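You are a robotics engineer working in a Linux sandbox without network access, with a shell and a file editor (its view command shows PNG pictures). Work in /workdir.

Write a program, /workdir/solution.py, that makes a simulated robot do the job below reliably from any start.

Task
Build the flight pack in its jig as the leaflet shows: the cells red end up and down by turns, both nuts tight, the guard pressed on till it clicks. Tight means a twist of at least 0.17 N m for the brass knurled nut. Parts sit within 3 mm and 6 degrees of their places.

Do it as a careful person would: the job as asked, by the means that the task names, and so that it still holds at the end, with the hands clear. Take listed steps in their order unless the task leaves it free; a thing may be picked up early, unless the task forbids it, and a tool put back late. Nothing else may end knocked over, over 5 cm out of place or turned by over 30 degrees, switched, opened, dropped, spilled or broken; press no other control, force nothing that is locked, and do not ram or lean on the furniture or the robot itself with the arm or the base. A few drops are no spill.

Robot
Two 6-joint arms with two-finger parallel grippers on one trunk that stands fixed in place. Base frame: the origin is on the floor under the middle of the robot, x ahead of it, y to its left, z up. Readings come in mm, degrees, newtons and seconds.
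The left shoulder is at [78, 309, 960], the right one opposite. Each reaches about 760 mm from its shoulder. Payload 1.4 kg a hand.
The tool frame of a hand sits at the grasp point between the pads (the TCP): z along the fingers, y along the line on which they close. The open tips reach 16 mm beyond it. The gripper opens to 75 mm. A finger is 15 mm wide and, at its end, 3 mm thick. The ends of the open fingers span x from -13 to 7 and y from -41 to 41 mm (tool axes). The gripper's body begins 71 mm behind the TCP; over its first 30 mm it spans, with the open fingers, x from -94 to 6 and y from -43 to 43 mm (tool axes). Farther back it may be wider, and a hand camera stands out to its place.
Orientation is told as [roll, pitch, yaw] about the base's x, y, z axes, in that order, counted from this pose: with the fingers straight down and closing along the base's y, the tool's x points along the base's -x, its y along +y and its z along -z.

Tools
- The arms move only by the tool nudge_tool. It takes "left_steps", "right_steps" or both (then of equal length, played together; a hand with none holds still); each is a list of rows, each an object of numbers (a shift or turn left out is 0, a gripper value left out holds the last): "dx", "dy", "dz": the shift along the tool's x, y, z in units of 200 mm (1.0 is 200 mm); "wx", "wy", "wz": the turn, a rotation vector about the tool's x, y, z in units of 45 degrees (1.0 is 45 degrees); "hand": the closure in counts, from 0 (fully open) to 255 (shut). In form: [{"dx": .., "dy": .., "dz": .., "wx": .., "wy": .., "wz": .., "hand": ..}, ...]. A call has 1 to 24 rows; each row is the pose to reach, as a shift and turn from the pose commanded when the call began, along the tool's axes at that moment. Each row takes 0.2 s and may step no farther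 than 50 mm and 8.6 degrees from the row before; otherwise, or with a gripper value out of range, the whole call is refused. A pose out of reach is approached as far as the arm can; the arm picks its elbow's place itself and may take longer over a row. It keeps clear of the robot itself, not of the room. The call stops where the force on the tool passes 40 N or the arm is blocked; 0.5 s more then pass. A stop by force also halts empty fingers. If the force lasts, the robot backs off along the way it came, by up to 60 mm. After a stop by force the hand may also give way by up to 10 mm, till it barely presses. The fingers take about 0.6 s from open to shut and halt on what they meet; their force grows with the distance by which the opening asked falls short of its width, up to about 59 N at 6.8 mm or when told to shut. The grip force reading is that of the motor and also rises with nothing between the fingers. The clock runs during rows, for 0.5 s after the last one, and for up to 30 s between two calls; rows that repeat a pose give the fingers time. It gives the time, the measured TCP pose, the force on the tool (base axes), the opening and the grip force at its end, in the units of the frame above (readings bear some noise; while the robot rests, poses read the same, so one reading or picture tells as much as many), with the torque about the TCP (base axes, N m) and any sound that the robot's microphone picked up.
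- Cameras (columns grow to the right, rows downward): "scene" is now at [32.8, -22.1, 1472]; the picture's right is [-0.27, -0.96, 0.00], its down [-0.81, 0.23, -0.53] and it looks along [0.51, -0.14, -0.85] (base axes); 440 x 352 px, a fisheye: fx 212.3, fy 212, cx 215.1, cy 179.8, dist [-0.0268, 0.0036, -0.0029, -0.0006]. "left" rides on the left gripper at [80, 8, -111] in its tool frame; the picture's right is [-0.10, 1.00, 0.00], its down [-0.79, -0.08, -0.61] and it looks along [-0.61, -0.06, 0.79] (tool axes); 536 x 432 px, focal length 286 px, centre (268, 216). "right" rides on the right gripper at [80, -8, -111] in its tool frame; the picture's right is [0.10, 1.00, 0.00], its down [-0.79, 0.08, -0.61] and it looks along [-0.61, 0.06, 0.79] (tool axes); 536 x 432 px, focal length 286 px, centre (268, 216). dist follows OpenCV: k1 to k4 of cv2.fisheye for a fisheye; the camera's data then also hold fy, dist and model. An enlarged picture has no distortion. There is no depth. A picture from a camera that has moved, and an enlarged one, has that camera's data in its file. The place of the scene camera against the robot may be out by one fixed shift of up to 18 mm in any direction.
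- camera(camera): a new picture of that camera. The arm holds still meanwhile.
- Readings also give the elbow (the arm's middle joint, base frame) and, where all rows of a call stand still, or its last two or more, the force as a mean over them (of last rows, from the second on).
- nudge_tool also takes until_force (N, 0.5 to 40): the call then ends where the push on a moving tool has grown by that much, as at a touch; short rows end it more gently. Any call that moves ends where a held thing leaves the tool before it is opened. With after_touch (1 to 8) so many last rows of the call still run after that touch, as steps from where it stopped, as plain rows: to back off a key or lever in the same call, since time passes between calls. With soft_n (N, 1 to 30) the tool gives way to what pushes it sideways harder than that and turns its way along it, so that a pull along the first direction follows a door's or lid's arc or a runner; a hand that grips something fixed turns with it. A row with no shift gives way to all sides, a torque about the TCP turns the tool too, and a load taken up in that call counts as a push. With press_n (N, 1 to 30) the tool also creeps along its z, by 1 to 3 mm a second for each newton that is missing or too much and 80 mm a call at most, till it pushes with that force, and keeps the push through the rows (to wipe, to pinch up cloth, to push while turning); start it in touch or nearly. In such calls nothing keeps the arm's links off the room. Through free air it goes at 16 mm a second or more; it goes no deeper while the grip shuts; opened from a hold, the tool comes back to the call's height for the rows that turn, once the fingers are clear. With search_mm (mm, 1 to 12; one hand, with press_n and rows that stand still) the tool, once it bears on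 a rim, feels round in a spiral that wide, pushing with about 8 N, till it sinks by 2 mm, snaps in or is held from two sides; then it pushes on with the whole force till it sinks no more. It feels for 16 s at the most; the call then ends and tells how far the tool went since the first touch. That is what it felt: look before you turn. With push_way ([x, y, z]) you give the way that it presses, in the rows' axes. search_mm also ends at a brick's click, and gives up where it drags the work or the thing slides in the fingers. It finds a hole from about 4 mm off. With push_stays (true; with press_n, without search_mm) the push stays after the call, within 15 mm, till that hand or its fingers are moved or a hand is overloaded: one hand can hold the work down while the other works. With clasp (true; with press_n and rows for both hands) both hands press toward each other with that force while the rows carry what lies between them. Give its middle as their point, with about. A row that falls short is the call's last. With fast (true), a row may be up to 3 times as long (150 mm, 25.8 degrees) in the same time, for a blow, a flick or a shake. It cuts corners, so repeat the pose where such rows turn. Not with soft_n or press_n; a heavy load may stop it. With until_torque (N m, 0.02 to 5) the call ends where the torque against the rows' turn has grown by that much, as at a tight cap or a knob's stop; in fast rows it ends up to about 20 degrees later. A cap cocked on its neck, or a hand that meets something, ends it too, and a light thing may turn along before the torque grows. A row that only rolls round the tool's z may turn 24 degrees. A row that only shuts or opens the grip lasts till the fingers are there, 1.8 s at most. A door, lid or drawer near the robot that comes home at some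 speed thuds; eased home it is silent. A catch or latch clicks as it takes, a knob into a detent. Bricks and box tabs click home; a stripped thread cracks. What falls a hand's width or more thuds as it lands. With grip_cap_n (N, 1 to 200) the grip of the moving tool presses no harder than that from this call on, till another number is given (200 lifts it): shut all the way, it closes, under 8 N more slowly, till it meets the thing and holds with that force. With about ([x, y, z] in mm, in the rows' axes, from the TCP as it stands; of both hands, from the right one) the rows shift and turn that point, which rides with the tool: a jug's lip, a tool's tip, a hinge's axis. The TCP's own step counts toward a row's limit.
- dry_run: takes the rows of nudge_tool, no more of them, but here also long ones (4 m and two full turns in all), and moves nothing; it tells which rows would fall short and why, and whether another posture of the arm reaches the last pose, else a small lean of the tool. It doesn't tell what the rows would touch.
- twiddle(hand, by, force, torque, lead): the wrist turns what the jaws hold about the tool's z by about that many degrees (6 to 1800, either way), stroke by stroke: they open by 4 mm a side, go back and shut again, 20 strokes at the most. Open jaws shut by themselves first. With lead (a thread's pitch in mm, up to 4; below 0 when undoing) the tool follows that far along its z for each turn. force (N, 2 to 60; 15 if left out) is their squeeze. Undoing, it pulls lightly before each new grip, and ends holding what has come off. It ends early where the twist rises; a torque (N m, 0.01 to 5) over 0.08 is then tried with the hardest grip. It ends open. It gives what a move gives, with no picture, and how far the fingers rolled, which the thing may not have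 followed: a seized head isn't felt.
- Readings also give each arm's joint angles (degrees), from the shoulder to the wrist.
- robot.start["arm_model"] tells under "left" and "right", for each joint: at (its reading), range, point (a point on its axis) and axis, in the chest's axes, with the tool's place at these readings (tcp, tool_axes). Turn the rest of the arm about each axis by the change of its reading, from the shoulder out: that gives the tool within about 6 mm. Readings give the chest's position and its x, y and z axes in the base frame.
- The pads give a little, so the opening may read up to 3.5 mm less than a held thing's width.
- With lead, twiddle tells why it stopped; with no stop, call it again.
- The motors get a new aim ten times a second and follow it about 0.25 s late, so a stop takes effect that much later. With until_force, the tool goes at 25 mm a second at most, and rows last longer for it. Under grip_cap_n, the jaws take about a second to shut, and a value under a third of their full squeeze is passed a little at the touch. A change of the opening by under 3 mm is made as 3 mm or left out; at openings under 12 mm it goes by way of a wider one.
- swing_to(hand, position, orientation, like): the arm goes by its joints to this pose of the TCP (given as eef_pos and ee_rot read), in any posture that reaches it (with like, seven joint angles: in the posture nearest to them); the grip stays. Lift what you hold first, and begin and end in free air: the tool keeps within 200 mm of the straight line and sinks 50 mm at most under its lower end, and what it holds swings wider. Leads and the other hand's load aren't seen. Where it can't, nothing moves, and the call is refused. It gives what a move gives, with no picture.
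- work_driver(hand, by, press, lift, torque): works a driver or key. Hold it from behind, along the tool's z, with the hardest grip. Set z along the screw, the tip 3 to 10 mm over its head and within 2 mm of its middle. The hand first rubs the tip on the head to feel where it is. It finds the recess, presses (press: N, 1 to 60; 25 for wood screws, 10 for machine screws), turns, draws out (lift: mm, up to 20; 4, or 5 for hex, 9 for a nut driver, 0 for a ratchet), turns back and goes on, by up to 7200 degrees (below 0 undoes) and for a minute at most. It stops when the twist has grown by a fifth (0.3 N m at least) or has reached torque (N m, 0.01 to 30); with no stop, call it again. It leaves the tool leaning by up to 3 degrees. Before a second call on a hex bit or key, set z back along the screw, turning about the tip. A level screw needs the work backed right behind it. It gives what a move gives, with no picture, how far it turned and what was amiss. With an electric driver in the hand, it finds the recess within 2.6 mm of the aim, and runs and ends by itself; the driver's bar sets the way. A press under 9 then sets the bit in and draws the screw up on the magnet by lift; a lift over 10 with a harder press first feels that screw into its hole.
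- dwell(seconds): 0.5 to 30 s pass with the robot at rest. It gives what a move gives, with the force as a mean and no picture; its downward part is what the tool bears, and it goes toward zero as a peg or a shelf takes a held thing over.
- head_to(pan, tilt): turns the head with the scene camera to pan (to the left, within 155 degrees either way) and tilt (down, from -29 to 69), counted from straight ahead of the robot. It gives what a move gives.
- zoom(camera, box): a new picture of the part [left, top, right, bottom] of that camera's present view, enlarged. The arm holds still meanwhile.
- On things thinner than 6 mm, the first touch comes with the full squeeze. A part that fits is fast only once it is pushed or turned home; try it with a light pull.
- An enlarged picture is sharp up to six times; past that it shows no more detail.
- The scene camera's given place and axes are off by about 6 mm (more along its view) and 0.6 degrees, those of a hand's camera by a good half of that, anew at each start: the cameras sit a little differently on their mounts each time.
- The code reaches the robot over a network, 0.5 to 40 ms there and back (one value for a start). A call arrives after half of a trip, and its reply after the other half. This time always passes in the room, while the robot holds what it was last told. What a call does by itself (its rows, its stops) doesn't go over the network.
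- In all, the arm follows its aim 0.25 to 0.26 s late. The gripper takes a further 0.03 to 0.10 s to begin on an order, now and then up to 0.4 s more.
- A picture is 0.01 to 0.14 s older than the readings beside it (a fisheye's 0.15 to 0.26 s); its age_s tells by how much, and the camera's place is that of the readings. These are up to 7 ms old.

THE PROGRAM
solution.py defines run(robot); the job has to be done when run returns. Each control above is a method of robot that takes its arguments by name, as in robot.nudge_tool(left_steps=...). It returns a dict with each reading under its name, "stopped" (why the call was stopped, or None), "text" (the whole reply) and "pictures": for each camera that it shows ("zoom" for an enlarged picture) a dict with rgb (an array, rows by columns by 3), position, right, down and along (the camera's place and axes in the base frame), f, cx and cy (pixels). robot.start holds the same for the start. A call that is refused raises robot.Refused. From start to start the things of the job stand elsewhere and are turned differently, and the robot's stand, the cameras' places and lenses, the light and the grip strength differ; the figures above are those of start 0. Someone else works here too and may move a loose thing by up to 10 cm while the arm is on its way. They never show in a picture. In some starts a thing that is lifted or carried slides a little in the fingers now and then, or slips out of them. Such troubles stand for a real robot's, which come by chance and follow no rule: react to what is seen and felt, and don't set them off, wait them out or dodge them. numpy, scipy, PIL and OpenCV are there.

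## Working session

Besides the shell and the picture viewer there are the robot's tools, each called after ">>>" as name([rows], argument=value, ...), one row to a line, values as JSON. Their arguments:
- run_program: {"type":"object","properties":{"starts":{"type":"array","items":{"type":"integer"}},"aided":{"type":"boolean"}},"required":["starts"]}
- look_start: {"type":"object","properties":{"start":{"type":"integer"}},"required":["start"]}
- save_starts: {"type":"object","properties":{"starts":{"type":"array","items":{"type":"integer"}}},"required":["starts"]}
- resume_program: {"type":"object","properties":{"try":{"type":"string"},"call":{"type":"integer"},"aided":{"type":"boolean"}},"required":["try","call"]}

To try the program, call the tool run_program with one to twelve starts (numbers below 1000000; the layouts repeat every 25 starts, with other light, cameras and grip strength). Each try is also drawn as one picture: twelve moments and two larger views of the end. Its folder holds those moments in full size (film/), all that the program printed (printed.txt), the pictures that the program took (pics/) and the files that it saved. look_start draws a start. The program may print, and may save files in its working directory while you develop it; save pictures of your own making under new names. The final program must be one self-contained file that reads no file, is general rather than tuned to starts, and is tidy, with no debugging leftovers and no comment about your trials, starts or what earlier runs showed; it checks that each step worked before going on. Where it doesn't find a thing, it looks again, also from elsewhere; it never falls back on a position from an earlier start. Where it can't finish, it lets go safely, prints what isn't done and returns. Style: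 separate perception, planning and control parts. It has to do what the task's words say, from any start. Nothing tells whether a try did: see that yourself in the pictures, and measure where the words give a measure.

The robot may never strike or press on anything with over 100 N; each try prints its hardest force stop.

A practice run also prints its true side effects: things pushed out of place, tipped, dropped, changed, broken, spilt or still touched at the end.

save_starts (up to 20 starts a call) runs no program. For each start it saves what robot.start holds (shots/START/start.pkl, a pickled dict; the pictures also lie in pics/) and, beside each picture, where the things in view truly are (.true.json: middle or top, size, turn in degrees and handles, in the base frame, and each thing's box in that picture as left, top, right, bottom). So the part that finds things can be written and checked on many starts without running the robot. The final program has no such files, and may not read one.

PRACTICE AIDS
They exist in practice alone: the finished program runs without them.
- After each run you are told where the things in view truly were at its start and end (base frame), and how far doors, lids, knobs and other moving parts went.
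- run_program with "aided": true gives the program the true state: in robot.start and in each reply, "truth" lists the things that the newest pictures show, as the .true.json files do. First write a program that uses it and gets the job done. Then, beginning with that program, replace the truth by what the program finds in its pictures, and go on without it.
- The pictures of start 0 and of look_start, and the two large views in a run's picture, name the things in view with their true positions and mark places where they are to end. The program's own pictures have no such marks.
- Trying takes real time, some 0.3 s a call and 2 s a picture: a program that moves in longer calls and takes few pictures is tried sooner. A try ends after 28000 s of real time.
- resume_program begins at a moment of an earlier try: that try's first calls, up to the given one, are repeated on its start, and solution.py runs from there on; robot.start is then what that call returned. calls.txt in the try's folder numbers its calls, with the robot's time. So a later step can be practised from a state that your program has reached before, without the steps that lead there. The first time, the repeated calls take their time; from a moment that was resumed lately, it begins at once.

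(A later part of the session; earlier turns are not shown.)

View /tmp/m.jpg

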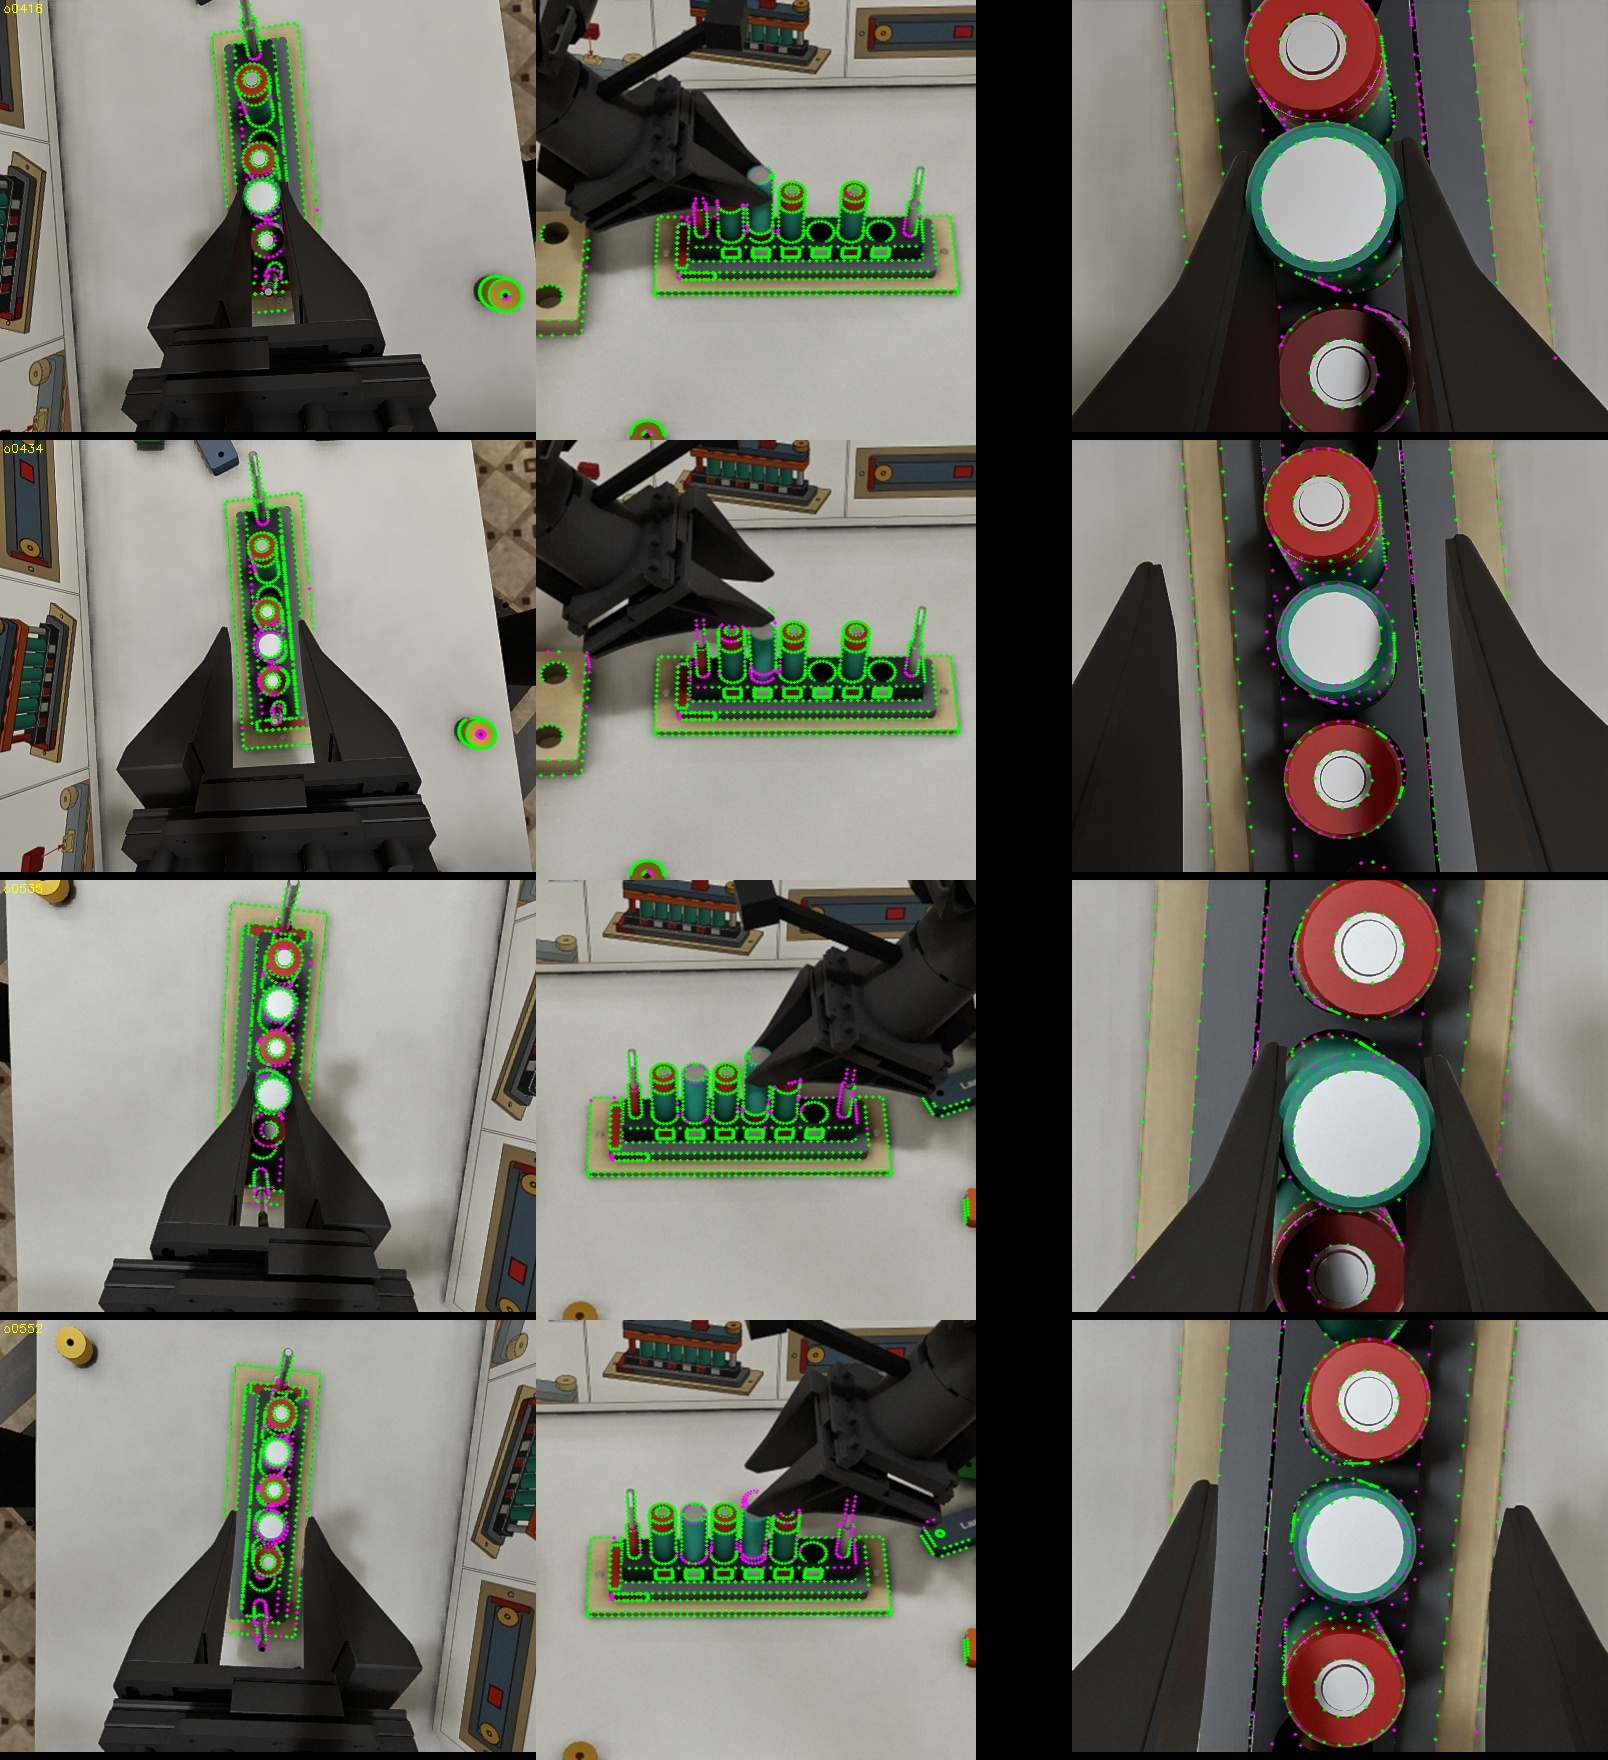

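```bash
cd /workdir; cat src/i_plan.py
```

```text
TIP = np.array([0.0, 0.0, 10.0])
TIP_CORNERS = np.array([[6.2, 0, 16], [-5.8, 0, 16], [-26.5, 0, -12.8]])
FULL_OPENING = 75.0
LEAST_ROOM = 5 * DEG
LEAST_GAP = 1.2
LIFT = 30.0
REGRASP_COST = 3.0


class Surroundings:
    """Tells how far the gripper and what it holds stay from the things on the table and from the room."""

    FAR, WRIST_RADIUS = 40.0, 58.0
    FINGERS = FINGER_HULLS[1]
    FINGER_CORNERS = np.vstack([hull.corners for hull in FINGERS])
    PALM_CORNERS = np.vstack([hull.corners for hull in PALM_HULLS])

    def __init__(self, scene, without=()):
        bodies = [body for body in [*scene.bodies, scene.leaflet] if body not in without]
        self.points = np.vstack([body.skin for body in bodies]).T.astype(np.float32, order='C')
        self.walls = np.array([-inverse(wall)[0] for wall in scene.walls])

    def near(self, frame, low, high):
        """The points near a box, in its frame."""
        back = inverse(frame).astype(np.float32)
        local = back[:3, :3] @ self.points + back[:3, 3:]
        return local[:, ((local > low[:, None] - self.FAR) & (local < high[:, None] + self.FAR)).all(0)].T

    def from_walls(self, points):
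        return (points @ self.walls[:, :3].T + self.walls[:, 3]).min()

    def wrist(self, arm, q):
        """How far the wrist stays from the walls in one or many postures."""
        spots = arm.kin.outermost(q) + arm.errors.base_shift
        return (spots @ self.walls[:, :3].T + self.walls[:, 3]).min(-1) - self.WRIST_RADIUS

    def from_hulls(self, hulls, points):
        return min((hull.planes[:, :3] @ points.T + hull.planes[:, 3:]).max(0).min(initial=self.FAR) for hull in hulls)

    def gripper(self, tool, opening, extra=np.zeros((0, 3))):
        """Extra points count as things too; the bulky parts behind the fingers are given a wider berth."""
        local = np.vstack([self.near(tool, np.array([-100, -66, -200]), np.array([100, 66, 16])),
                           apply(inverse(tool), extra)])
        folded = np.c_[local[:, 0], np.abs(local[:, 1]) - opening / 2, local[:, 2]]
        fingers = self.FINGER_CORNERS + (0, opening / 2, 0)
        bulk = apply(tool, np.vstack([self.PALM_CORNERS, fingers[16:], fingers[16:] * (1, -1, 1)]))
        tips = apply(tool, np.vstack([fingers[:8], fingers[:8] * (1, -1, 1)]))
        bulk_gap = min(self.from_hulls(PALM_HULLS, local), bulk[:, 2].min() - TABLE_Z, self.from_walls(bulk))
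        return min(self.from_hulls(self.FINGERS, folded), self.from_walls(tips), bulk_gap - 4)

    def part(self, shape, place):
        local = self.near(place, shape.low, shape.high)
        gap = self.FAR
        for p in shape.solids:
            out = np.abs(local - (p.x, p.y, (p.z0 + p.z1) / 2)) - (p.hx, p.hy, (p.z1 - p.z0) / 2)
            if p.round:
                out = np.c_[np.hypot(local[:, 0] - p.x, local[:, 1] - p.y) - p.r, out[:, 2]]
            gap = (np.linalg.norm(np.maximum(out, 0), axis=1) + np.minimum(out.max(1), 0)).min(initial=gap)
        return min(gap, self.from_walls(apply(place, shape.corners)))

    def travel(self, tool, opening, held):
        """Clearance in free flight, where the table counts as well."""
        gap = min(self.gripper(tool, opening), lowest_corner(tool, TIP_CORNERS) - TABLE_Z)
        if held is not None:
            place = tool @ held.local
            gap = min(gap, self.part(held.shape, place), apply(place, held.shape.corners)[:, 2].min() - TABLE_Z)
        return gap


def lowest_corner(poses, corners):
    return poses[..., 2, 3] + (poses[..., 2, :3] @ corners.T).min(-1)


class Grasps:
    """The ways to hold a kind of part: tool poses in its frame, its width between the fingers, and a cost."""

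    def __init__(self, *groups):
        """A group gives the spots where the fingertips go with their costs, the width for each way of closing, and
        the leans."""
        rows = []
        for spots, turns, leans in groups:
            for (*point, cost), (turn, width), lean in itertools.product(spots, turns.items(), leans):
                axes = rot(UP * turn * DEG) @ rot((0, lean * DEG, 0)) @ FINGERS_DOWN
                rows.append((pose(point - axes @ TIP, axes), width, cost))
        self.holds, self.widths, self.costs = map(np.array, zip(*rows))


def bar_spots(heights):
    return [(x, 0, z, (x / 45) ** 2 + cost) for x in (-72, *range(-60, 61, 15), 72) for z, cost in heights.items()]


SOME_LEAN, ANY_LEAN = range(-50, 51, 5), range(-180, 180, 5)
FLAT_BAR_GRASPS = Grasps((bar_spots({7.8: 0, 9.6: 0.3, 11.5: 1.5}), {0: 27, 180: 27}, SOME_LEAN))
GRASPS = dict(
    shell=Grasps((bar_spots({18.5: 0, 21: 0.3})[2:-2], {0: 27, 180: 27}, SOME_LEAN),
                 ([(x, 0, 42, 12) for x in POSTS], {90: 8.9, 270: 8.9}, range(-130, 131, 10))),
    spacer=FLAT_BAR_GRASPS, cover=FLAT_BAR_GRASPS,
    board=Grasps(([(CONNECTOR_X, 0, 12.6, 0)], {0: 13.2, 90: 21, 180: 13.2, 270: 21}, SOME_LEAN)),
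    cell=Grasps(([(0, 0, 53, 0), (0, 0, 12, 0), (0, 0, 58, 0.5), (0, 0, 7, 0.5)], {0: 18}, ANY_LEAN)),
    nut=Grasps(([(0, 0, 9.5, 0), (0, 0, 11, 0.2)], {0: 22.6}, ANY_LEAN)),
    guard=Grasps(([(0, 0, 9, 0), (0, 0, 11, 0.2)], {0: 13.2, 90: 20.8, 180: 13.2, 270: 20.8}, ANY_LEAN)))
STOP_RESTS = dict(RESTS, nut=[UPRIGHT, SIDEWAYS], guard=[UPRIGHT, SIDEWAYS, ENDWAYS])


@cache
def spins(name, round_count=36):
    """The turns about its own z that leave a kind of part looking the same."""
    count = SYMMETRY[name] or round_count
    return np.array([flat_pose(0, 0, 0, 2 * np.pi * k / count) for k in range(count)])


def reach_costs(arm, tools, rise, around):
    """Infinite where the arm cannot hold the tool so; low for an upright hand, far from joint limits and walls."""
    costs = np.full(tools.shape[:-2], np.inf)
    sound = (tools[..., 2, 2] < -0.4) & (np.abs(tools[..., 2, 1]) < 0.2)
    sound[sound] = ((lowest_corner(tools[sound], TIP_CORNERS) > TABLE_Z + 0.9)
                    & (lowest_corner(tools[sound], Surroundings.PALM_CORNERS) > TABLE_Z + 5))
    tools = tools[sound]
    lean = np.arccos(np.minimum(-tools[:, 2, 2], 1)) / (42 * DEG)
    tools[:, :3, 3] -= arm.errors.base_shift
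    q, room = arm.kin.solve(tools)
    tools[:, 2, 3] += rise
    room, gap = np.minimum(room, arm.kin.solve(tools)[1]), around.wrist(arm, q)
    cost = (3 * np.maximum(0, 1 - room / (20 * DEG)) ** 2 + 5 * np.maximum(0, 1 - gap / 40) ** 2
            + lean ** 4 + 0.5 * lean ** 2)
    costs[sound] = np.where((room > LEAST_ROOM) & (gap > 14), cost, np.inf)
    return costs


class Stop:
    """A place where a part is taken or left, how far the hand must rise over it, and how much its costs weigh."""

    def __init__(self, name, place, rise, around, weight=1.0):
        self.name, self.place, self.rise, self.around, self.weight = name, place, rise, around, weight
        self.itself = apply(place, SHAPES[name].skin)
        self.crowdings, self.reach = {}, {}

    def tools(self, picks=slice(None)):
        return (self.place @ spins(self.name))[None] @ GRASPS[self.name].holds[picks, None]

    def reach_costs(self, arm):
        if arm not in self.reach:
            self.reach[arm] = self.weight * reach_costs(arm, self.tools(), self.rise, self.around)
        return self.reach[arm]

    def crowding(self, grasp, spin):
        """The cost of the gripper's nearness to things on its way down, and the opening that gives the most room."""
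        if (grasp, spin) not in self.crowdings:
            tool, width = self.tools([grasp])[0, spin], GRASPS[self.name].widths[grasp]
            shut, options = self.around.gripper(tool, width) + 2, []
            for play in (9.0, 6.0, 3.5):
                gap = min(play, shut)
                for height in np.linspace(0, self.rise, 4):
                    if gap >= LEAST_GAP:
                        gap = min(gap, self.around.gripper(shifted(tool, UP * height), width + 2 * play, self.itself))
                options.append((gap, width + 2 * play))
                if gap >= min(0.7 * play, shut) or gap < -7:
                    break
            gap, opening = max(options)
            cost = 2.5 * max(0, 1 - gap / 6) ** 2 + 1.2 * (shut < 2.8) if gap >= LEAST_GAP else np.inf
            self.crowdings[grasp, spin] = cost, opening
        return self.crowdings[grasp, spin]

    def best_spin(self, arm, grasp):
        """The cheapest of the part's like-looking turns for a grasp: cost, tool pose and opening."""
        best, costs = (np.inf, None, None), self.reach_costs(arm)[grasp]
        for spin in np.argsort(costs):
            if costs[spin] >= best[0]:
                break
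            crowding, opening = self.crowding(grasp, spin)
            cost = costs[spin] + self.weight * crowding
            if cost < best[0]:
                best = (cost, self.tools([grasp])[0, spin], opening)
        return best

    def least_costs(self, arms):
        """For each arm and grasp, the cost as far as reach alone tells."""
        return np.array([self.reach_costs(arm).min(1) for arm in arms])

    def full_costs(self, arms):
        return np.array([[self.best_spin(arm, k)[0] for k in range(len(GRASPS[self.name].holds))] for arm in arms])


class Transfer:
    """One arm takes a part with one grasp and leaves it elsewhere."""

    def __init__(self, arm, grasp, cost, source, target):
        self.arm, self.grasp, self.cost, self.source, self.target = arm, grasp, cost, source, target
        self.part = self.slot = None
        self.width = GRASPS[target.name].widths[grasp]
        _, take_tool, self.take_opening = source.best_spin(arm, grasp)
        _, leave_tool, self.leave_opening = target.best_spin(arm, grasp)
        self.hold = inverse(source.place) @ take_tool
        self.place = leave_tool @ inverse(self.hold)


def plan_transfer(arms, source, target, extra=0.0, limit=np.inf):
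    """The cheapest way to move a part between two stops with one grasp, or None; extra costs go by arm and grasp."""
    own = GRASPS[source.name].costs + np.array([[0.25 * arm.parked] for arm in arms]) + extra
    bounds = own + source.least_costs(arms) + target.least_costs(arms)
    best = None
    for side, grasp in zip(*np.unravel_index(np.argsort(bounds, axis=None), bounds.shape)):
        if bounds[side, grasp] >= limit:
            break
        cost = own[side, grasp] + source.best_spin(arms[side], grasp)[0]
        if cost < limit:
            cost += target.best_spin(arms[side], grasp)[0]
        if cost < limit:
            best, limit = Transfer(arms[side], grasp, cost, source, target), cost
    return best


def clear_rise(scene, part):
    """How far a part has to be lifted to come free of what is round it."""
    others = Surroundings(scene, [part])
    return next((rise for rise in np.arange(LIFT, 90, 10)
                 if others.part(part.shape, shifted(part.world, UP * (rise - 8))) > 0.5), 90)


def table_stops(scene, part, count, random):
    """Free places on the table where a part could be put down, with room for the fingers round it."""
    around, jig = Surroundings(scene, [part]), shifted(scene.jig.world, (18, 0, 0))
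    rests, stops = [UPRIGHT] if part.name == 'shell' and part.world[2, 2] > 0.7 else STOP_RESTS[part.name], []
    for _ in range(40 * count):
        x, y, yaw = random.uniform((scene.front, -520, 0), (620, 520, 2 * np.pi))
        place = flat_pose(x, y, TABLE_Z, yaw) @ resting(part.name, rests[len(stops) % len(rests)])
        corners = apply(place, part.shape.corners)
        off_jig = (np.abs(apply(inverse(jig), corners)[:, :2]) - (130, 78)).max(1).min() > 0
        if corners[:, 0].min() > scene.front + 20 and off_jig and around.part(part.shape, place) > 24:
            stops.append(Stop(part.name, place, LIFT, around))
            if len(stops) == count:
                break
    return stops


def plan_by_way_of(arms, source, stops, goal, extra=0.0, limit=np.inf):
    """The first transfer of the cheapest way to a goal with one to three stops on the table, or None."""
    own = GRASPS[source.name].costs + REGRASP_COST
    there = np.array([stop.least_costs(arms) for stop in stops], np.float32)
    holding = goal.full_costs(arms)
    for _ in range(3):
        onward = (there + own + holding).min((1, 2))
        holding = np.minimum(holding, (there + onward[:, None, None]).min(0))
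    onward = np.minimum(onward, 50)
    bounds = (there + source.full_costs(arms) + extra).min((1, 2)) + onward
    best = None
    for k in np.argsort(bounds)[:30]:
        if bounds[k] >= limit:
            break
        plan = plan_transfer(arms, source, stops[k], extra, limit - onward[k])
        check = plan and plan_transfer(arms, stops[k], goal)
        if plan:
            plan.cost += check.cost + REGRASP_COST if check else onward[k] + 1
            if plan.cost < limit:
                best, limit = plan, plan.cost
    return best


class Pull:
    """Shut fingertips go down behind one end of a flat bar and swing that end round toward the arm."""

    TIP_HEIGHT, START_GAP = 1.5, 11.0

    def __init__(self, arm, part, contact, angle, axes):
        self.arm, self.part, self.contact, self.angle, self.axes = arm, part, np.array(contact), angle, axes
        self.cost, self.slot = np.inf, None

    def places(self):
        """Friction makes the bar turn about a point beyond its middle."""
        x, y = self.contact
        pivot = pose((x - np.sign(x) * np.hypot(x, self.part.shape.high[0]), 0, 0))
        angles = -np.sign(x * y) * np.arange(0, self.angle + 0.01, 3 * DEG)
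        return np.array([self.part.world @ pivot @ flat_pose(0, 0, 0, angle) @ inverse(pivot) for angle in angles])

    def tools(self):
        """Tool poses from a start clear of the bar; the finger's front edge bears on the bar's far top edge."""
        edge = np.r_[self.contact, self.part.shape.high[2]]
        start = apply(self.part.world, edge + (0, np.sign(edge[1]) * self.START_GAP, 0))
        points = np.array([start, *(apply(place, edge) for place in self.places())])
        way = self.axes[:, 2]
        corners = points + way * (TABLE_Z + self.TIP_HEIGHT - points[:, 2:]) / way[2]
        return np.array([pose(corner - self.axes @ TIP_CORNERS[0], self.axes) for corner in corners])


def plan_pull(arms, part, scene, goal):
    """The pull that leaves a bar where it is easiest to go on with it, or None."""
    around, with_part = Surroundings(scene, [part]), Surroundings(scene)
    holding, options = goal.full_costs(arms), []
    for x, y, angle in box_points((-70, -52, 52, 70), (-13.5, 13.5), np.array([30, 45, 60, 75]) * DEG):
        places = Pull(None, part, (x, y), angle, None).places()
        onward = 0
        for place in places[[-3, -1]]:
            there = Stop(part.name, place, LIFT, around).least_costs(arms) + GRASPS[part.name].costs
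            onward = max(onward, min((there + holding).min(), there.min() + REGRASP_COST + 4))
        crowding = max(0, 6 - min(around.part(part.shape, place) for place in places[2::2]))
        at_edge = apply(places[-1], part.shape.corners)[:, 0].min() < scene.front + 30
        for arm, turn, lean in box_points(arms, (-20, 0, 20), range(20, 51, 5)) if not at_edge else []:
            way = apply(part.world, (x, y, 0)) - arm.kin.base
            axes = rot(UP * (np.arctan2(way[1], way[0]) + turn * DEG)) @ rot((0, -lean * DEG, 0)) @ FINGERS_DOWN
            pull = Pull(arm, part, (x, y), angle, axes)
            if np.isfinite(onward):
                reach = reach_costs(arm, pull.tools()[[0, -1]], LIFT, around).max()
                pull.cost = onward + 0.6 * reach + crowding + 2 * angle + abs(turn) / 40
                options.append(pull)
    for pull in sorted(options, key=lambda pull: pull.cost)[:300]:
        tools = pull.tools()
        descent = [with_part.gripper(shifted(tools[0], UP * height), 0) for height in (0, LIFT / 2, LIFT)]
        if np.isfinite(pull.cost) and min(descent) > 2 and min(around.gripper(tool, 0) for tool in tools[::2]) > 3:
            return pull
    return None


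def plan_put_down(arm, scene, random):
    """A near, free place on the table that suits the grip on a held part, and the opening to let go of it with."""
    part, options = arm.held, []
    for stop in table_stops(scene, part, 300, random):
        places = stop.place @ spins(part.name)
        costs = reach_costs(arm, places @ inverse(part.local), LIFT, stop.around)
        costs += np.linalg.norm(stop.place[:3, 3] - part.centre) / 100
        options.append((costs.min(), places[costs.argmin()], stop.around))
    for cost, place, around in sorted(options, key=lambda option: option[0]):
        if np.isfinite(cost) and around.gripper(place @ inverse(part.local), arm.opening + 14) > 3:
            return place, arm.opening + 14
    raise Trouble(f'no place to put the {part.name} down')


class Planner:
    """Chooses the next move toward filling a slot: the part itself, a new grasp on it, or something in its way."""

    FAIR_COST = 9.0

    def __init__(self, scene, arms):
        self.scene, self.arms = scene, arms
        self.random = np.random.default_rng(0)
        self.doubts = {name: np.zeros((len(arms), len(grasps.holds))) for name, grasps in GRASPS.items()}

    def distrust(self, plan):
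        """Makes grasps like one that failed dearer, and more so each time."""
        if isinstance(plan, Pull):
            return
        holds = GRASPS[plan.part.name].holds
        apart = ((holds - holds[plan.grasp])[:, :3] ** 2 / (0.15, 0.15, 0.15, 400)).sum((1, 2))
        doubts = self.doubts[plan.part.name][self.arms.index(plan.arm)]
        doubts += np.exp(-apart) * min(1 + doubts[plan.grasp], 4)

    def source(self, part):
        return Stop(part.name, part.world, clear_rise(self.scene, part), Surroundings(self.scene, [part]))

    def goal(self, part, slot):
        place = self.scene.base_for(slot).world @ slot.local
        return Stop(part.name, place, slot.rise, Surroundings(self.scene, [part]), 1.5)

    def by_table(self, part, source, goal, limit=np.inf):
        stops = table_stops(self.scene, part, 250, self.random)
        return plan_by_way_of(self.arms, source, stops, goal, self.doubts[part.name], limit)

    def aside(self, part):
        """A move that takes a part out of the way, to where it will be easy to fetch."""
        source = self.source(part)
        plan = self.by_table(part, source, self.goal(part, next(slot for slot in SLOTS if slot.name == part.name)))
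        for stop in table_stops(self.scene, part, 40, self.random) if plan is None else []:
            plan = plan or plan_transfer(self.arms, source, stop, self.doubts[part.name])
        if plan:
            plan.part = part
        return plan

    def onward(self, parts, slot):
        """The cheapest move that brings one of the parts to the slot, or nearer to it."""
        best, limit = None, np.inf
        ends = {part: (self.source(part), self.goal(part, slot)) for part in parts}
        for part in parts:
            plan = plan_transfer(self.arms, *ends[part], self.doubts[part.name], limit)
            if plan:
                plan.part, plan.slot, best, limit = part, slot, plan, plan.cost
        for part in sorted(parts, key=lambda part: -part.world[2, 2] * slot.local[2, 2])[:3]:
            plan = self.by_table(part, *ends[part], limit) if limit > self.FAIR_COST else None
            if plan:
                plan.part, best, limit = part, plan, plan.cost
        if limit > self.FAIR_COST + 3 and slot.name in ('spacer', 'cover') and not is_propped(parts[0]):
            pull = plan_pull(self.arms, parts[0], self.scene, ends[parts[0]][1])
            best = pull if pull and pull.cost < limit + 3 else best
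        return best

    def next_move(self, slot):
        loose, parts = self.scene.loose(), self.scene.loose(slot.name)
        if not parts:
            raise Trouble(f'no {slot.name} was found')
        parts = [part for part in parts if part.lies_on(self.scene.jig)] or parts
        for body in loose:
            if body not in parts and any(body.lies_on(under) for under in [self.scene.jig, *parts]):
                plan = self.aside(body)
                if plan:
                    return plan
        plan = self.onward(parts, slot)
        gaps = {body: np.linalg.norm(body.skin[::7, None] - parts[0].skin[::7], axis=-1).min()
                for body in loose if body not in parts and plan is None}
        for body in sorted(gaps, key=gaps.get):
            plan = plan or (self.aside(body) if gaps[body] < Surroundings.FAR else None)
        if plan is None:
            raise Trouble(f'no way to move the {slot.name}')
        return plan


class Stroke:
    """The turn that an arm gives a nut on its post with one grip, clockwise from above."""

    OPENING = 44.0
    STEP, LONGEST = 5 * DEG, 170 * DEG
    HOLDS = Grasps(([(0, 0, 14, 0)], {0: 23}, range(-55, 56, 5))).holds

    def __init__(self, arm, nut, hold, start, span):
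        self.arm, self.nut, self.hold, self.start, self.span = arm, nut, hold, start, span

    def tool(self, angle, lift=0.0):
        return flat_pose(*(self.nut.world[:3, 3] + UP * lift), self.start - angle) @ self.hold

    def angles(self, end):
        return np.linspace(0, end, int(end / (8 * DEG)) + 2)

    def way_back(self, start):
        """Postures that take the open fingers back in an arch, well above the cover."""
        arch = [(start * (1 - share), 10 * np.sin(np.pi * share) ** 0.7) for share in np.linspace(0.05, 0.95, 13)]
        return [self.arm.posture_for(self.tool(angle, lift)) for angle, lift in [*arch, (0, 0)]]

    def turned(self):
        """How far the hand has turned since the stroke's start."""
        return wrap(self.start - yaw_of(self.arm.tool.world @ inverse(self.hold)) - self.span / 2) + self.span / 2


def plan_stroke(arms, nut, around, failed=()):
    """The longest stroke for a nut on its post, with the hand not leaning more than need be and unlike failed ones."""
    best, best_worth = None, -np.inf
    seat = apply(nut.parent.world, (nut.local[0, 3], 0, COVER_TOP))
    turns = np.array([flat_pose(*seat, yaw) for yaw in np.arange(0, 2 * np.pi - 0.01, Stroke.STEP)])
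    for hold in Stroke.HOLDS:
        tools = turns @ hold
        clear = np.array([around.gripper(tool, Stroke.OPENING) > 2 for tool in tools])
        for arm in arms:
            span = -Stroke.STEP
            doubt = sum(old.arm is arm and old.nut is nut and np.abs(old.hold - hold)[2, :3].max() < 0.15
                        for old in failed)
            for k, fits in enumerate(np.tile(clear & (reach_costs(arm, tools, 16, around) < 4), 2)):
                span = min(span + Stroke.STEP, Stroke.LONGEST) if fits else -Stroke.STEP
                worth = np.log(max(span, 0.01)) - 0.8 * np.arccos(-hold[2, 2]) - 0.05 * arm.parked - 0.25 * doubt
                if span > 25 * DEG and worth > best_worth:
                    best, best_worth = Stroke(arm, nut, hold, k * Stroke.STEP, span), worth
    if best is None:
        raise Trouble('the nut is out of reach')
    return best


ROW_SPAN = np.array([3.6, 3.6, 4.5, 6.0, 6.0, 7.0]) * DEG


def row_marks(route):
    """After how many rows each posture of a route is reached."""
    return np.r_[0, np.cumsum(np.abs(np.diff(route, axis=0) / ROW_SPAN).max(1) + 1e-6)]


class Router:
    """Finds postures that take an arm, with its fingers at that opening, clear of everything."""

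    GAP, MOST_SHORTFALL = 20.0, 12.0
    LEAST_SHOULDER = -12 * DEG
    LEVERS = np.array([500, 500, 450, 300, 260, 130])
    SWING_FIRST = np.array([0.85, 0.15, 0.15, 0.15, 0.5, 0.5])
    EXITS = [(0, 0, 60), (0, 0, 30), (-50, 0, 20)]

    def __init__(self, arm, scene, opening=None):
        self.arm, self.kin, self.around = arm, arm.kin, Surroundings(scene, [arm.held])
        self.opening = arm.opening if opening is None else opening

    def raised(self, q, level, tuck):
        """The posture with the elbow bent further and the shoulder tipped back till all is above a level."""
        held, limits = self.arm.held, self.kin.limits
        for lift in np.arange(0, 50, 2) * DEG:
            out = q + np.array([0, -lift - tuck / 2, tuck, lift - tuck / 2, 0, 0])
            out[2] += min(0, out[1] - self.LEAST_SHOULDER)
            out[1] = max(out[1], self.LEAST_SHOULDER)
            out = np.clip(out, limits[:, 0] + LEAST_ROOM, limits[:, 1] - LEAST_ROOM)
            tool = self.kin.forward(out)
            lowest = lowest_corner(tool, TIP_CORNERS)
            if held is not None:
                lowest = min(lowest, lowest_corner(tool @ held.local, held.shape.corners))
            if lowest >= TABLE_Z + level:
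                break
        return out

    def arches(self, start, goal):
        """Ways between two postures, the shortest first: direct, and over several levels."""
        routes = [[start, goal]]
        for level, tucks in itertools.product((45, 75, 105, 130, 160, 200), ((0, 0), (20, 0), (0, 20), (35, 35))):
            first, last = (self.raised(q, level, tuck * DEG) for q, tuck in zip((start, goal), tucks))
            inner, outer = sorted((first, last), key=lambda q: q[1])
            corner = inner + (outer - inner) * self.SWING_FIRST
            routes += [[start, first, last, goal], [start, first, corner, last, goal]]
        return sorted(routes, key=lambda route: row_marks(route)[-1])

    def shortfall(self, route, limit, growth=0.2):
        """How much the clearance along a route falls short of what is wanted, which grows away from its ends."""
        lengths = np.r_[0, np.cumsum(np.abs(np.diff(route, axis=0) * self.LEVERS).sum(1) + 1e-6)]
        along = np.linspace(0, lengths[-1], int(lengths[-1] / 14) + 2)
        track = np.c_[route, [self.arm.error_at(q) for q in route]]
        track = np.array([np.interp(along, lengths, column) for column in track.T]).T
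        walls = self.around.wrist(self.arm, track[:, :6])
        if walls.min() < min(walls[0], walls[-1], self.GAP) - 4:
            return np.inf

        def gap(k):
            tool = displaced(self.kin.forward(track[k, :6]), track[k, 6:])
            return self.around.travel(tool, self.opening, self.arm.held)

        wanted = np.minimum(np.minimum(gap(0) + growth * along, gap(-1) + growth * along[::-1]) - 3, self.GAP)
        shortfall = 0.0
        for k in np.argsort(np.arange(len(along)) % 6, kind='stable'):
            shortfall = max(shortfall, wanted[k] - gap(k))
            if shortfall > limit:
                break
        return shortfall

    def exits(self, q):
        """A posture itself and those that straight moves lead to, each with the shortfall on the way."""
        found = [(q, 0.0)]
        for shift in self.EXITS:
            out, room = self.kin.solve(shifted(self.kin.forward(q), shift))
            found += [(out, 3 * self.shortfall([q, out], np.inf, 0))] if room > 2 * DEG else []
        return found

    def plan(self, goal):
        """The most direct route with room enough; in tight places it begins or ends with a straight move."""
        best, limit = None, self.MOST_SHORTFALL
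        for pair in itertools.product(self.exits(self.arm.q), self.exits(goal)):
            ends, shortfalls = zip(*pair)
            for route in self.arches(*ends) if limit > max(4, *shortfalls) else []:
                shortfall = max(self.shortfall(route, limit), *shortfalls)
                if shortfall < limit:
                    best, limit = [*route, goal], shortfall
                if limit <= max(shortfalls):
                    break
        if best is None:
            raise Trouble('no clear way for the arm')
        return best
```

```bash
cd /workdir; awk '/== fill cell 5 ck 728/,0' runs/044_start43/trace.txt | grep -v '^observe\|^review\|^look_round\|^rock\|^back_off' | cut -c1-330 | head -130
```

```text
== fill cell 5 ck 728
next_move [728-728 t869] cell[497, -55, 773] y0 t179 -> r 7.5 (l-29 y-80 rm21 op18) (l-30 y-89 rm5 op18) x0 real 1567
locate [730-735 t894] cell[497, -55, 773] y0 t180 T[483, -55, 772] y-137 t180
grasp [728-743 t904] cell w 17.0 miss [0.1 -0.5 -0.7 -0.0 -0.1 -0.0]
lower [751-753 t919] False [-2.9 0.9 62.8 0.0 1.6 -0.0] F [2.0 -1.1 6.3]
lower [753-754 t920] False [-4.2 1.0 62.7 0.2 1.8 0.0] F [0.6 -1.3 6.1]
bring [746-754] RAISED Trouble('the cell is caught above its seat')
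## PRINT cell: the cell is caught above its seat
swing [769-770 t945]  [-1.7 -0.6 0.1 -0.1 0.5 -0.0] F [-1.7 -1.5 2.8]
locate [773-778 t950] cell[494, -60, 773] y-141 t179 T[481, -60, 772] y81 t180
put_down [759-778 t950]
take_stock [783-795 t960] 16 ['board[665, -291, 759] y-99 t6', 'spacer[504, -280, 745] y86 t0', 'cover[637, -257, 745] y-68 t0', 'cell[494, -60, 773] y0 t179', 'cell[583, -46, 773] y0 t179', 'nut[463, 190, 747] y0 t0', 'nut[419, 74, 747] y0 t0', 'guard[465, 295, 747] y63 t0'] TRUTH [('shell', [562, -35, 792], -90, 0), ('cell', [
place_camera [797-799 t985] 0.88/193 [-0.1 0.1 -0.0 0.1 0.1 0.0]
place_hand [799-800 t985] 0.94/649 [10.9 1.5 0.1 0.1 0.6 2.0]
place_camera [804-806 t1002] 0.85/186 [-0.2 -0.1 0.0 -0.0 0.1 -0.1]
place_hand [806-807 t1002] 0.90/1007 [13.8 -5.9 -1.1 -0.2 1.8 1.2]
== fill cell 5 ck 807
next_move [807-807 t1002] cell[494, -60, 773] y0 t179 -> r 8.6 (l39 y100 rm21 op18) (l40 y80 rm11 op18) x0 real 1771
locate [808-813 t1008] cell[494, -60, 773] y0 t179 T[481, -60, 772] y81 t180
grasp [807-822 t1020] cell w 17.0 miss [0.0 0.6 -1.0 -0.3 0.3 0.3]
lower [831-833 t1034] False [-4.9 1.0 63.6 0.5 0.7 0.1] F [2.1 0.5 7.7]
lower [833-834 t1036] False [-1.3 3.2 62.9 0.6 1.3 -0.3] F [-0.4 -0.2 6.5]
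bring [825-834] RAISED Trouble('the cell is caught above its seat')
## PRINT cell: the cell is caught above its seat
swing [849-850 t1056]  [-3.1 -1.8 -0.8 -0.3 0.7 0.0] F [-1.0 -0.7 1.2]
locate [853-858 t1061] cell[497, 7, 773] y-7 t180 T[484, 7, 772] y75 t180
put_down [839-858 t1061]
take_stock [863-874 t1070] 16 ['board[665, -291, 759] y-99 t6', 'spacer[504, -280, 745] y86 t0', 'cover[637, -257, 745] y-68 t0', 'cell[497, 7, 773] y0 t179', 'cell[583, -46, 773] y0 t179', 'nut[463, 190, 747] y0 t0', 'nut[419, 74, 747] y0 t0', 'guard[465, 295, 747] y63 t0'] TRUTH [('shell', [562, -35, 792], -90, 0), ('cell', [5
== fill cell 5 ck 874
next_move [874-874 t1070] cell[497, 7, 773] y0 t179 -> r 10.0 (l-35 y149 rm15 op18) (l-34 y-89 rm7 op18) x0 real 1911
locate [876-881 t1100] cell[497, 7, 773] y0 t179 T[484, 7, 772] y75 t180
grasp [874-888 t1108] cell w 17.0 miss [0.2 0.7 1.6 -0.2 0.1 -0.1]
lower [898-900 t1133] False [-5.4 1.9 62.9 0.2 2.7 0.2] F [1.7 -1.5 6.5]
lower [900-901 t1135] False [-7.4 2.3 63.0 0.5 3.2 0.3] F [2.2 -1.1 6.5]
bring [891-901] RAISED Trouble('the cell is caught above its seat')
## PRINT cell: the cell is caught above its seat
swing [918-919 t1166]  [-1.7 -0.6 -0.3 -0.3 0.6 -0.1] F [-0.7 -0.5 1.9]
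locate [922-927 t1171] cell[499, -53, 773] y-10 t179 T[485, -53, 772] y64 t180
put_down [906-927 t1171]
take_stock [932-945 t1181] 16 ['board[665, -291, 759] y-99 t6', 'spacer[504, -280, 745] y86 t0', 'cover[637, -257, 745] y-68 t0', 'cell[499, -53, 773] y0 t179', 'cell[583, -46, 773] y0 t179', 'nut[419, 74, 747] y0 t0', 'nut[463, 190, 747] y0 t0', 'guard[465, 295, 747] y63 t0'] TRUTH [('shell', [562, -35, 792], -90, 0), ('cell', 
== fill cell 5 ck 945
next_move [945-945 t1181] cell[499, -53, 773] y0 t179 VIA [415.0 -139.0] r 9.7 (l0 y130 rm14 op18) (l0 y109 rm35 op18) x0 real 2098
locate [947-952 t1213] cell[499, -53, 773] y0 t180 T[485, -53, 772] y64 t180
grasp [945-962 t1226] cell w 17.0 miss [0.2 0.6 -0.1 0.2 -0.3 0.3]
swing [975-976 t1243]  [-3.5 -2.0 -0.4 -0.5 1.4 -0.1] F [-1.5 -1.9 4.1]
locate [979-984 t1249] cell[413, -141, 773] y-20 t179 T[398, -141, 772] y43 t180
put_down [965-984 t1249]
== fill cell 5 ck 984
next_move [984-984 t1249] cell[583, -46, 773] y0 t179 -> r 12.0 (l39 y69 rm15 op18) (l39 y80 rm11 op18) x0 real 2165
locate [985-987] RAISED Surprise('the cell lies another way round than it seemed')
grasp [984-987] RAISED Surprise('the cell lies another way round than it seemed')
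## PRINT cell: the cell lies another way round than it seemed
== fill cell 5 ck 987
next_move [987-987 t1260] cell[413, -141, 773] y-20 t179 VIA [462.0 -487.0] r 10.9 (l0 y-40 rm33 op18) (l0 y46 rm24 op18) x0 real 2182
locate [989-994 t1275] cell[411, -141, 773] y-20 t179 T[398, -141, 772] y43 t180
grasp [987-1001 t1282] cell w 17.0 miss [0.3 -0.7 -0.1 0.1 0.1 0.0]
swing [1014-1015 t1300]  [-2.5 -0.1 0.2 0.1 0.6 -0.1] F [-0.8 0.2 3.5]
locate [1018-1023 t1305] cell[461, -485, 773] y66 t179 T[447, -483, 772] y130 t180
put_down [1004-1023 t1305]
== fill cell 5 ck 1023
next_move [1023-1023 t1305] cell[461, -485, 773] y66 t179 VIA [476.0 -166.0] r 51.0 (l0 y46 rm24 op18) (l0 y115 rm25 op18) x0 real 2242
locate [1024-1029 t1314] cell[461, -484, 773] y66 t179 T[447, -483, 772] y130 t180
grasp [1023-1038 t1325] cell w 17.0 miss [0.2 0.9 0.7 -0.1 0.1 -0.1]
swing [1051-1052 t1342]  [-3.4 -1.5 -0.7 -0.3 0.8 -0.0] F [-2.0 -0.5 3.7]
locate [1055-1060 t1347] cell[473, -168, 773] y135 t179 T[459, -167, 772] y-161 t180
put_down [1041-1060 t1347]
== fill cell 5 ck 1060
next_move [1060-1060 t1347] cell[582, -51, 773] y0 t0 VIA [466.0 -425.0] r 31.5 (l35 y69 rm12 op18) (l35 y-83 rm35 op18) x0 real 2302
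locate [1061-1066 t1361] cell[579, -53, 773] y0 t0 T[562, -46, 782] y-122 t180
grasp [1060-1075 t1374] cell w 17.5 miss [-0.4 4.9 -0.9 -1.2 -0.3 0.5]
## PRINT cell: the cell is not where it should be
swing [1095-1096 t1406]  [-6.2 -3.2 -4.4 -0.9 1.5 -0.1] F [0.1 0.0 0.1]
locate [1099-1104] RAISED Trouble('the cell is not where it should be')
put_down [1083-1104] RAISED Trouble('the cell is not where it should be')
regroup [1078-1104] RAISED Trouble('the cell is not where it should be')
## PRINT cell: the cell is not where it should be
take_stock [1111-1124 t1424] 16 ['board[665, -291, 759] y-99 t6', 'spacer[504, -280, 745] y86 t0', 'cover[637, -257, 745] y-68 t0', 'cell[473, -167, 773] y0 t179', 'cell[483, 31, 773] y0 t0', 'nut[463, 190, 747] y0 t0', 'nut[419, 74, 747] y0 t0', 'guard[465, 295, 747] y63 t0'] TRUTH [('shell', [448, -20, 786], -111, 0), ('cell',
place_camera [1126-1128 t1450] 0.78/193 [-0.2 0.1 -0.2 0.0 0.1 -0.1]
place_hand [1128-1129 t1450] 0.60/671 [12.3 1.7 0.1 0.1 0.9 1.9]
place_camera [1133-1135 t1475] 0.80/186 [-0.0 0.0 0.0 0.0 0.0 0.0]
place_hand [1135-1136 t1475] 0.70/982 [14.3 -5.4 -0.6 -0.2 1.8 1.1]
== fill cell 5 ck 1136
next_move [1136-1136 t1475] cell[473, -167, 773] y0 t179 -> r 8.0 (l34 y100 rm27 op18) (l34 y80 rm6 op18) x0 real 2510
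locate [1137-1142 t1491] cell[473, -168, 773] y0 t179 T[459, -167, 772] y-161 t180
grasp [1136-1150 t1501] cell w 17.0 miss [-0.6 0.3 -0.5 -0.3 0.3 -0.1]
lower [1158-1161 t1516] True [0.2 -2.0 33.7 -0.6 -0.2 0.0] F [4.2 1.3 0.1]
bring [1153-1162 t1518]  [0.4 -4.2 21.0 -0.8 -0.2 0.1] F [0.0 0.2 -1.5]
align [1162-1169 t1521] [-0.1 0.0 0.0 -0.3 -0.1 0.0] h 1.9
swing [1169-1170 t1524]  [0.5 -3.5 13.6 -1.6 -0.5 0.9] F [-0.3 -0.5 -0.9]
align [1178-1218 t1555] [-0.2 1.3 0.0 0.7 -0.1 0.0] h 7.3
swing [1218-1219 t1557]  [1.0 -3.0 13.1 0.9 -0.5 3.2] F [-3.7 -0.7 0.4]
align [1227-1250 t1576] [0.7 0.2 0.0 -0.1 0.0 0.0] h 6.1
swing [1250-1251 t1579]  [0.2 -1.6 18.2 -0.5 0.0 1.4] F [-1.4 -0.4 0.5]
align [1259-1278 t1595] [0.4 -0.1 0.0 0.3 0.1 0.0] h 5.5
swing [1278-1279 t1598]  [-0.3 -0.4 19.5 0.7 0.3 2.1] F [-0.2 -0.3 0.8]
engage [1162-1286 t1602]  [0.4 -2.5 14.8 0.6 0.1 2.4] F [1.2 -0.4 -0.9]
lower [1286-1287 t1604] False [-0.0 1.1 12.8 0.4 -0.0 -0.0] F [-2.3 -0.9 0.0]
lower [1288-1289 t1608] True [0.2 0.9 3.7 0.3 -0.0 -0.1] F [-0.6 0.3 0.6]
lower [1294-1294 t1614] True [-3.4 -2.3 -2.7 -1.2 0.9 0.7] F [-1.5 0.2 -0.2]
slide_home [1286-1298 t1615] True [-0.6 -3.2 -3.9 0.1 -0.0 0.3] F [2.0 0.0 -0.8]
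take_stock [1311-1324 t1634] 16 ['board[665, -291, 759] y-99 t6', 'spacer[504, -280, 745] y86 t0', 'cover[637, -257, 745] y-68 t0', 'cell[576, -46, 773] y0 t179', 'cell[483, 31, 773] y0 t0', 'nut[419, 74, 747] y0 t0', 'nut[463, 190, 747] y0 t0', 'guard[465, 295, 747] y63 t0'] TRUTH [('shell', [448, -20, 786], -111, 0), ('cell', 
== fill cell 5 ck 1324
== fill cell 6 ck 1324
next_move [1324-1324 t1634] cell[483, 31, 773] y0 t0 VIA [440.0 -330.0] r 17.6 (l59 y-20 rm27 op18) (l-29 y80 rm25 op18) x0 real 2798
locate [1326-1331 t1661] cell[481, 31, 773] y0 t0 T[467, 31, 776] y-100 t0
grasp [1324-1338] RAISED Trouble('the cell is not where it should be')
## PRINT cell: the cell is not where it should be
take_stock [1345-1357 t1687] 16 ['board[665, -291, 759] y-99 t6', 'spacer[504, -280, 745] y86 t0', 'cover[637, -257, 745] y-68 t0', 'cell[467, -12, 773] y0 t0', 'nut[463, 190, 747] y0 t0', 'nut[419, 74, 747] y0 t0', 'guard[465, 295, 747] y63 t0'] TRUTH [('shell', [446, -22, 786], -111, 0), ('cell', [450, -12, 776], 168, 0), ('ce
== fill cell 6 ck 1357
next_move [1357-1357 t1687] cell[467, -12, 773] y0 t0 VIA [452.0 -357.0] r 18.8 (l59 y80 rm41 op18) (l-30 y-102 rm29 op18) x0 real 2875
locate [1359-1364 t1711] cell[464, -12, 777] y0 t0 T[450, -12, 776] y168 t0
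grasp [1357-1389 t1742] cell w 17.0 miss [-14.4 -6.2 1.0 1.2 -3.0 -3.0]
swing [1407-1408 t1771]  [-2.5 2.7 9.0 1.8 0.9 -1.1] F [-1.6 -2.4 6.8]
locate [1411-1416 t1776] cell[437, -385, 749] y165 t89 T[422, -384, 749] y-15 t90
put_down [1392-1416 t1776]
take_stock [1423-1435 t1788] 16 ['board[665, -291, 759] y-99 t6', 'spacer[504, -280, 745] y86 t0', 'cover[637, -257, 745] y-68 t0', 'cell[436, -386, 749] y-14 t89', 'nut[463, 190, 747] y0 t0', 'nut[419, 74, 747] y0 t0', 'guard[465, 295, 747] y64 t0'] TRUTH [('shell', [444, -23, 786], -111, 0), ('cell', [422, -384, 749], -15, 90)
== fill cell 6 ck 1435
next_move [1435-1435 t1788] cell[436, -386, 749] y-14 t89 -> r 9.1 (l-30 y75 rm29 op18) (l59 y89 rm13 op18) x0 real 3042
locate [1437-1442 t1811] cell[436, -386, 749] y-14 t89 T[422, -384, 749] y-15 t90
grasp [1435-1452 t1823] cell w 17.0 miss [0.8 0.2 0.1 0.0 0.3 0.1]
lower [1461-1464 t1841] True [0.1 -0.5 32.9 -0.2 -0.0 0.0] F [-0.5 -0.3 0.6]
bring [1455-1465 t1844]  [-0.5 -1.0 23.9 -0.2 -0.0 0.1] F [-0.5 -0.4 -1.4]
align [1465-1500 t1864] [0.5 0.5 0.0 -0.1 0.0 0.0] h 4.4
swing [1500-1501 t1867]  [0.9 -1.5 14.1 -0.8 -0.0 0.5] F [-1.9 -0.2 -0.4]
engage [1465-1504 t1867]  [0.6 -0.3 15.2 -1.8 -0.1 0.7] F [-1.9 -0.2 -0.4]
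lower [1504-1506 t1870] True [1.3 -0.6 -0.1 0.0 -0.2 -0.1] F [-2.3 -0.1 0.0]
slide_home [1504-1510 t1871] True [1.7 -1.6 -2.6 1.0 -0.2 -0.0] F [-1.9 0.8 0.7]
== fill spacer 7 ck 1516
next_move [1516-1516 t1877] spacer[504, -280, 745] y86 t0 -> r 2.2 (l-24 y-93 rm25 op18) (l-24 y-89 rm5 op18) x-14 real 3189
locate [1519-1522 t1894] spacer[504, -280, 745] y86 t0 T[490, -280, 745] y-94 t0
```

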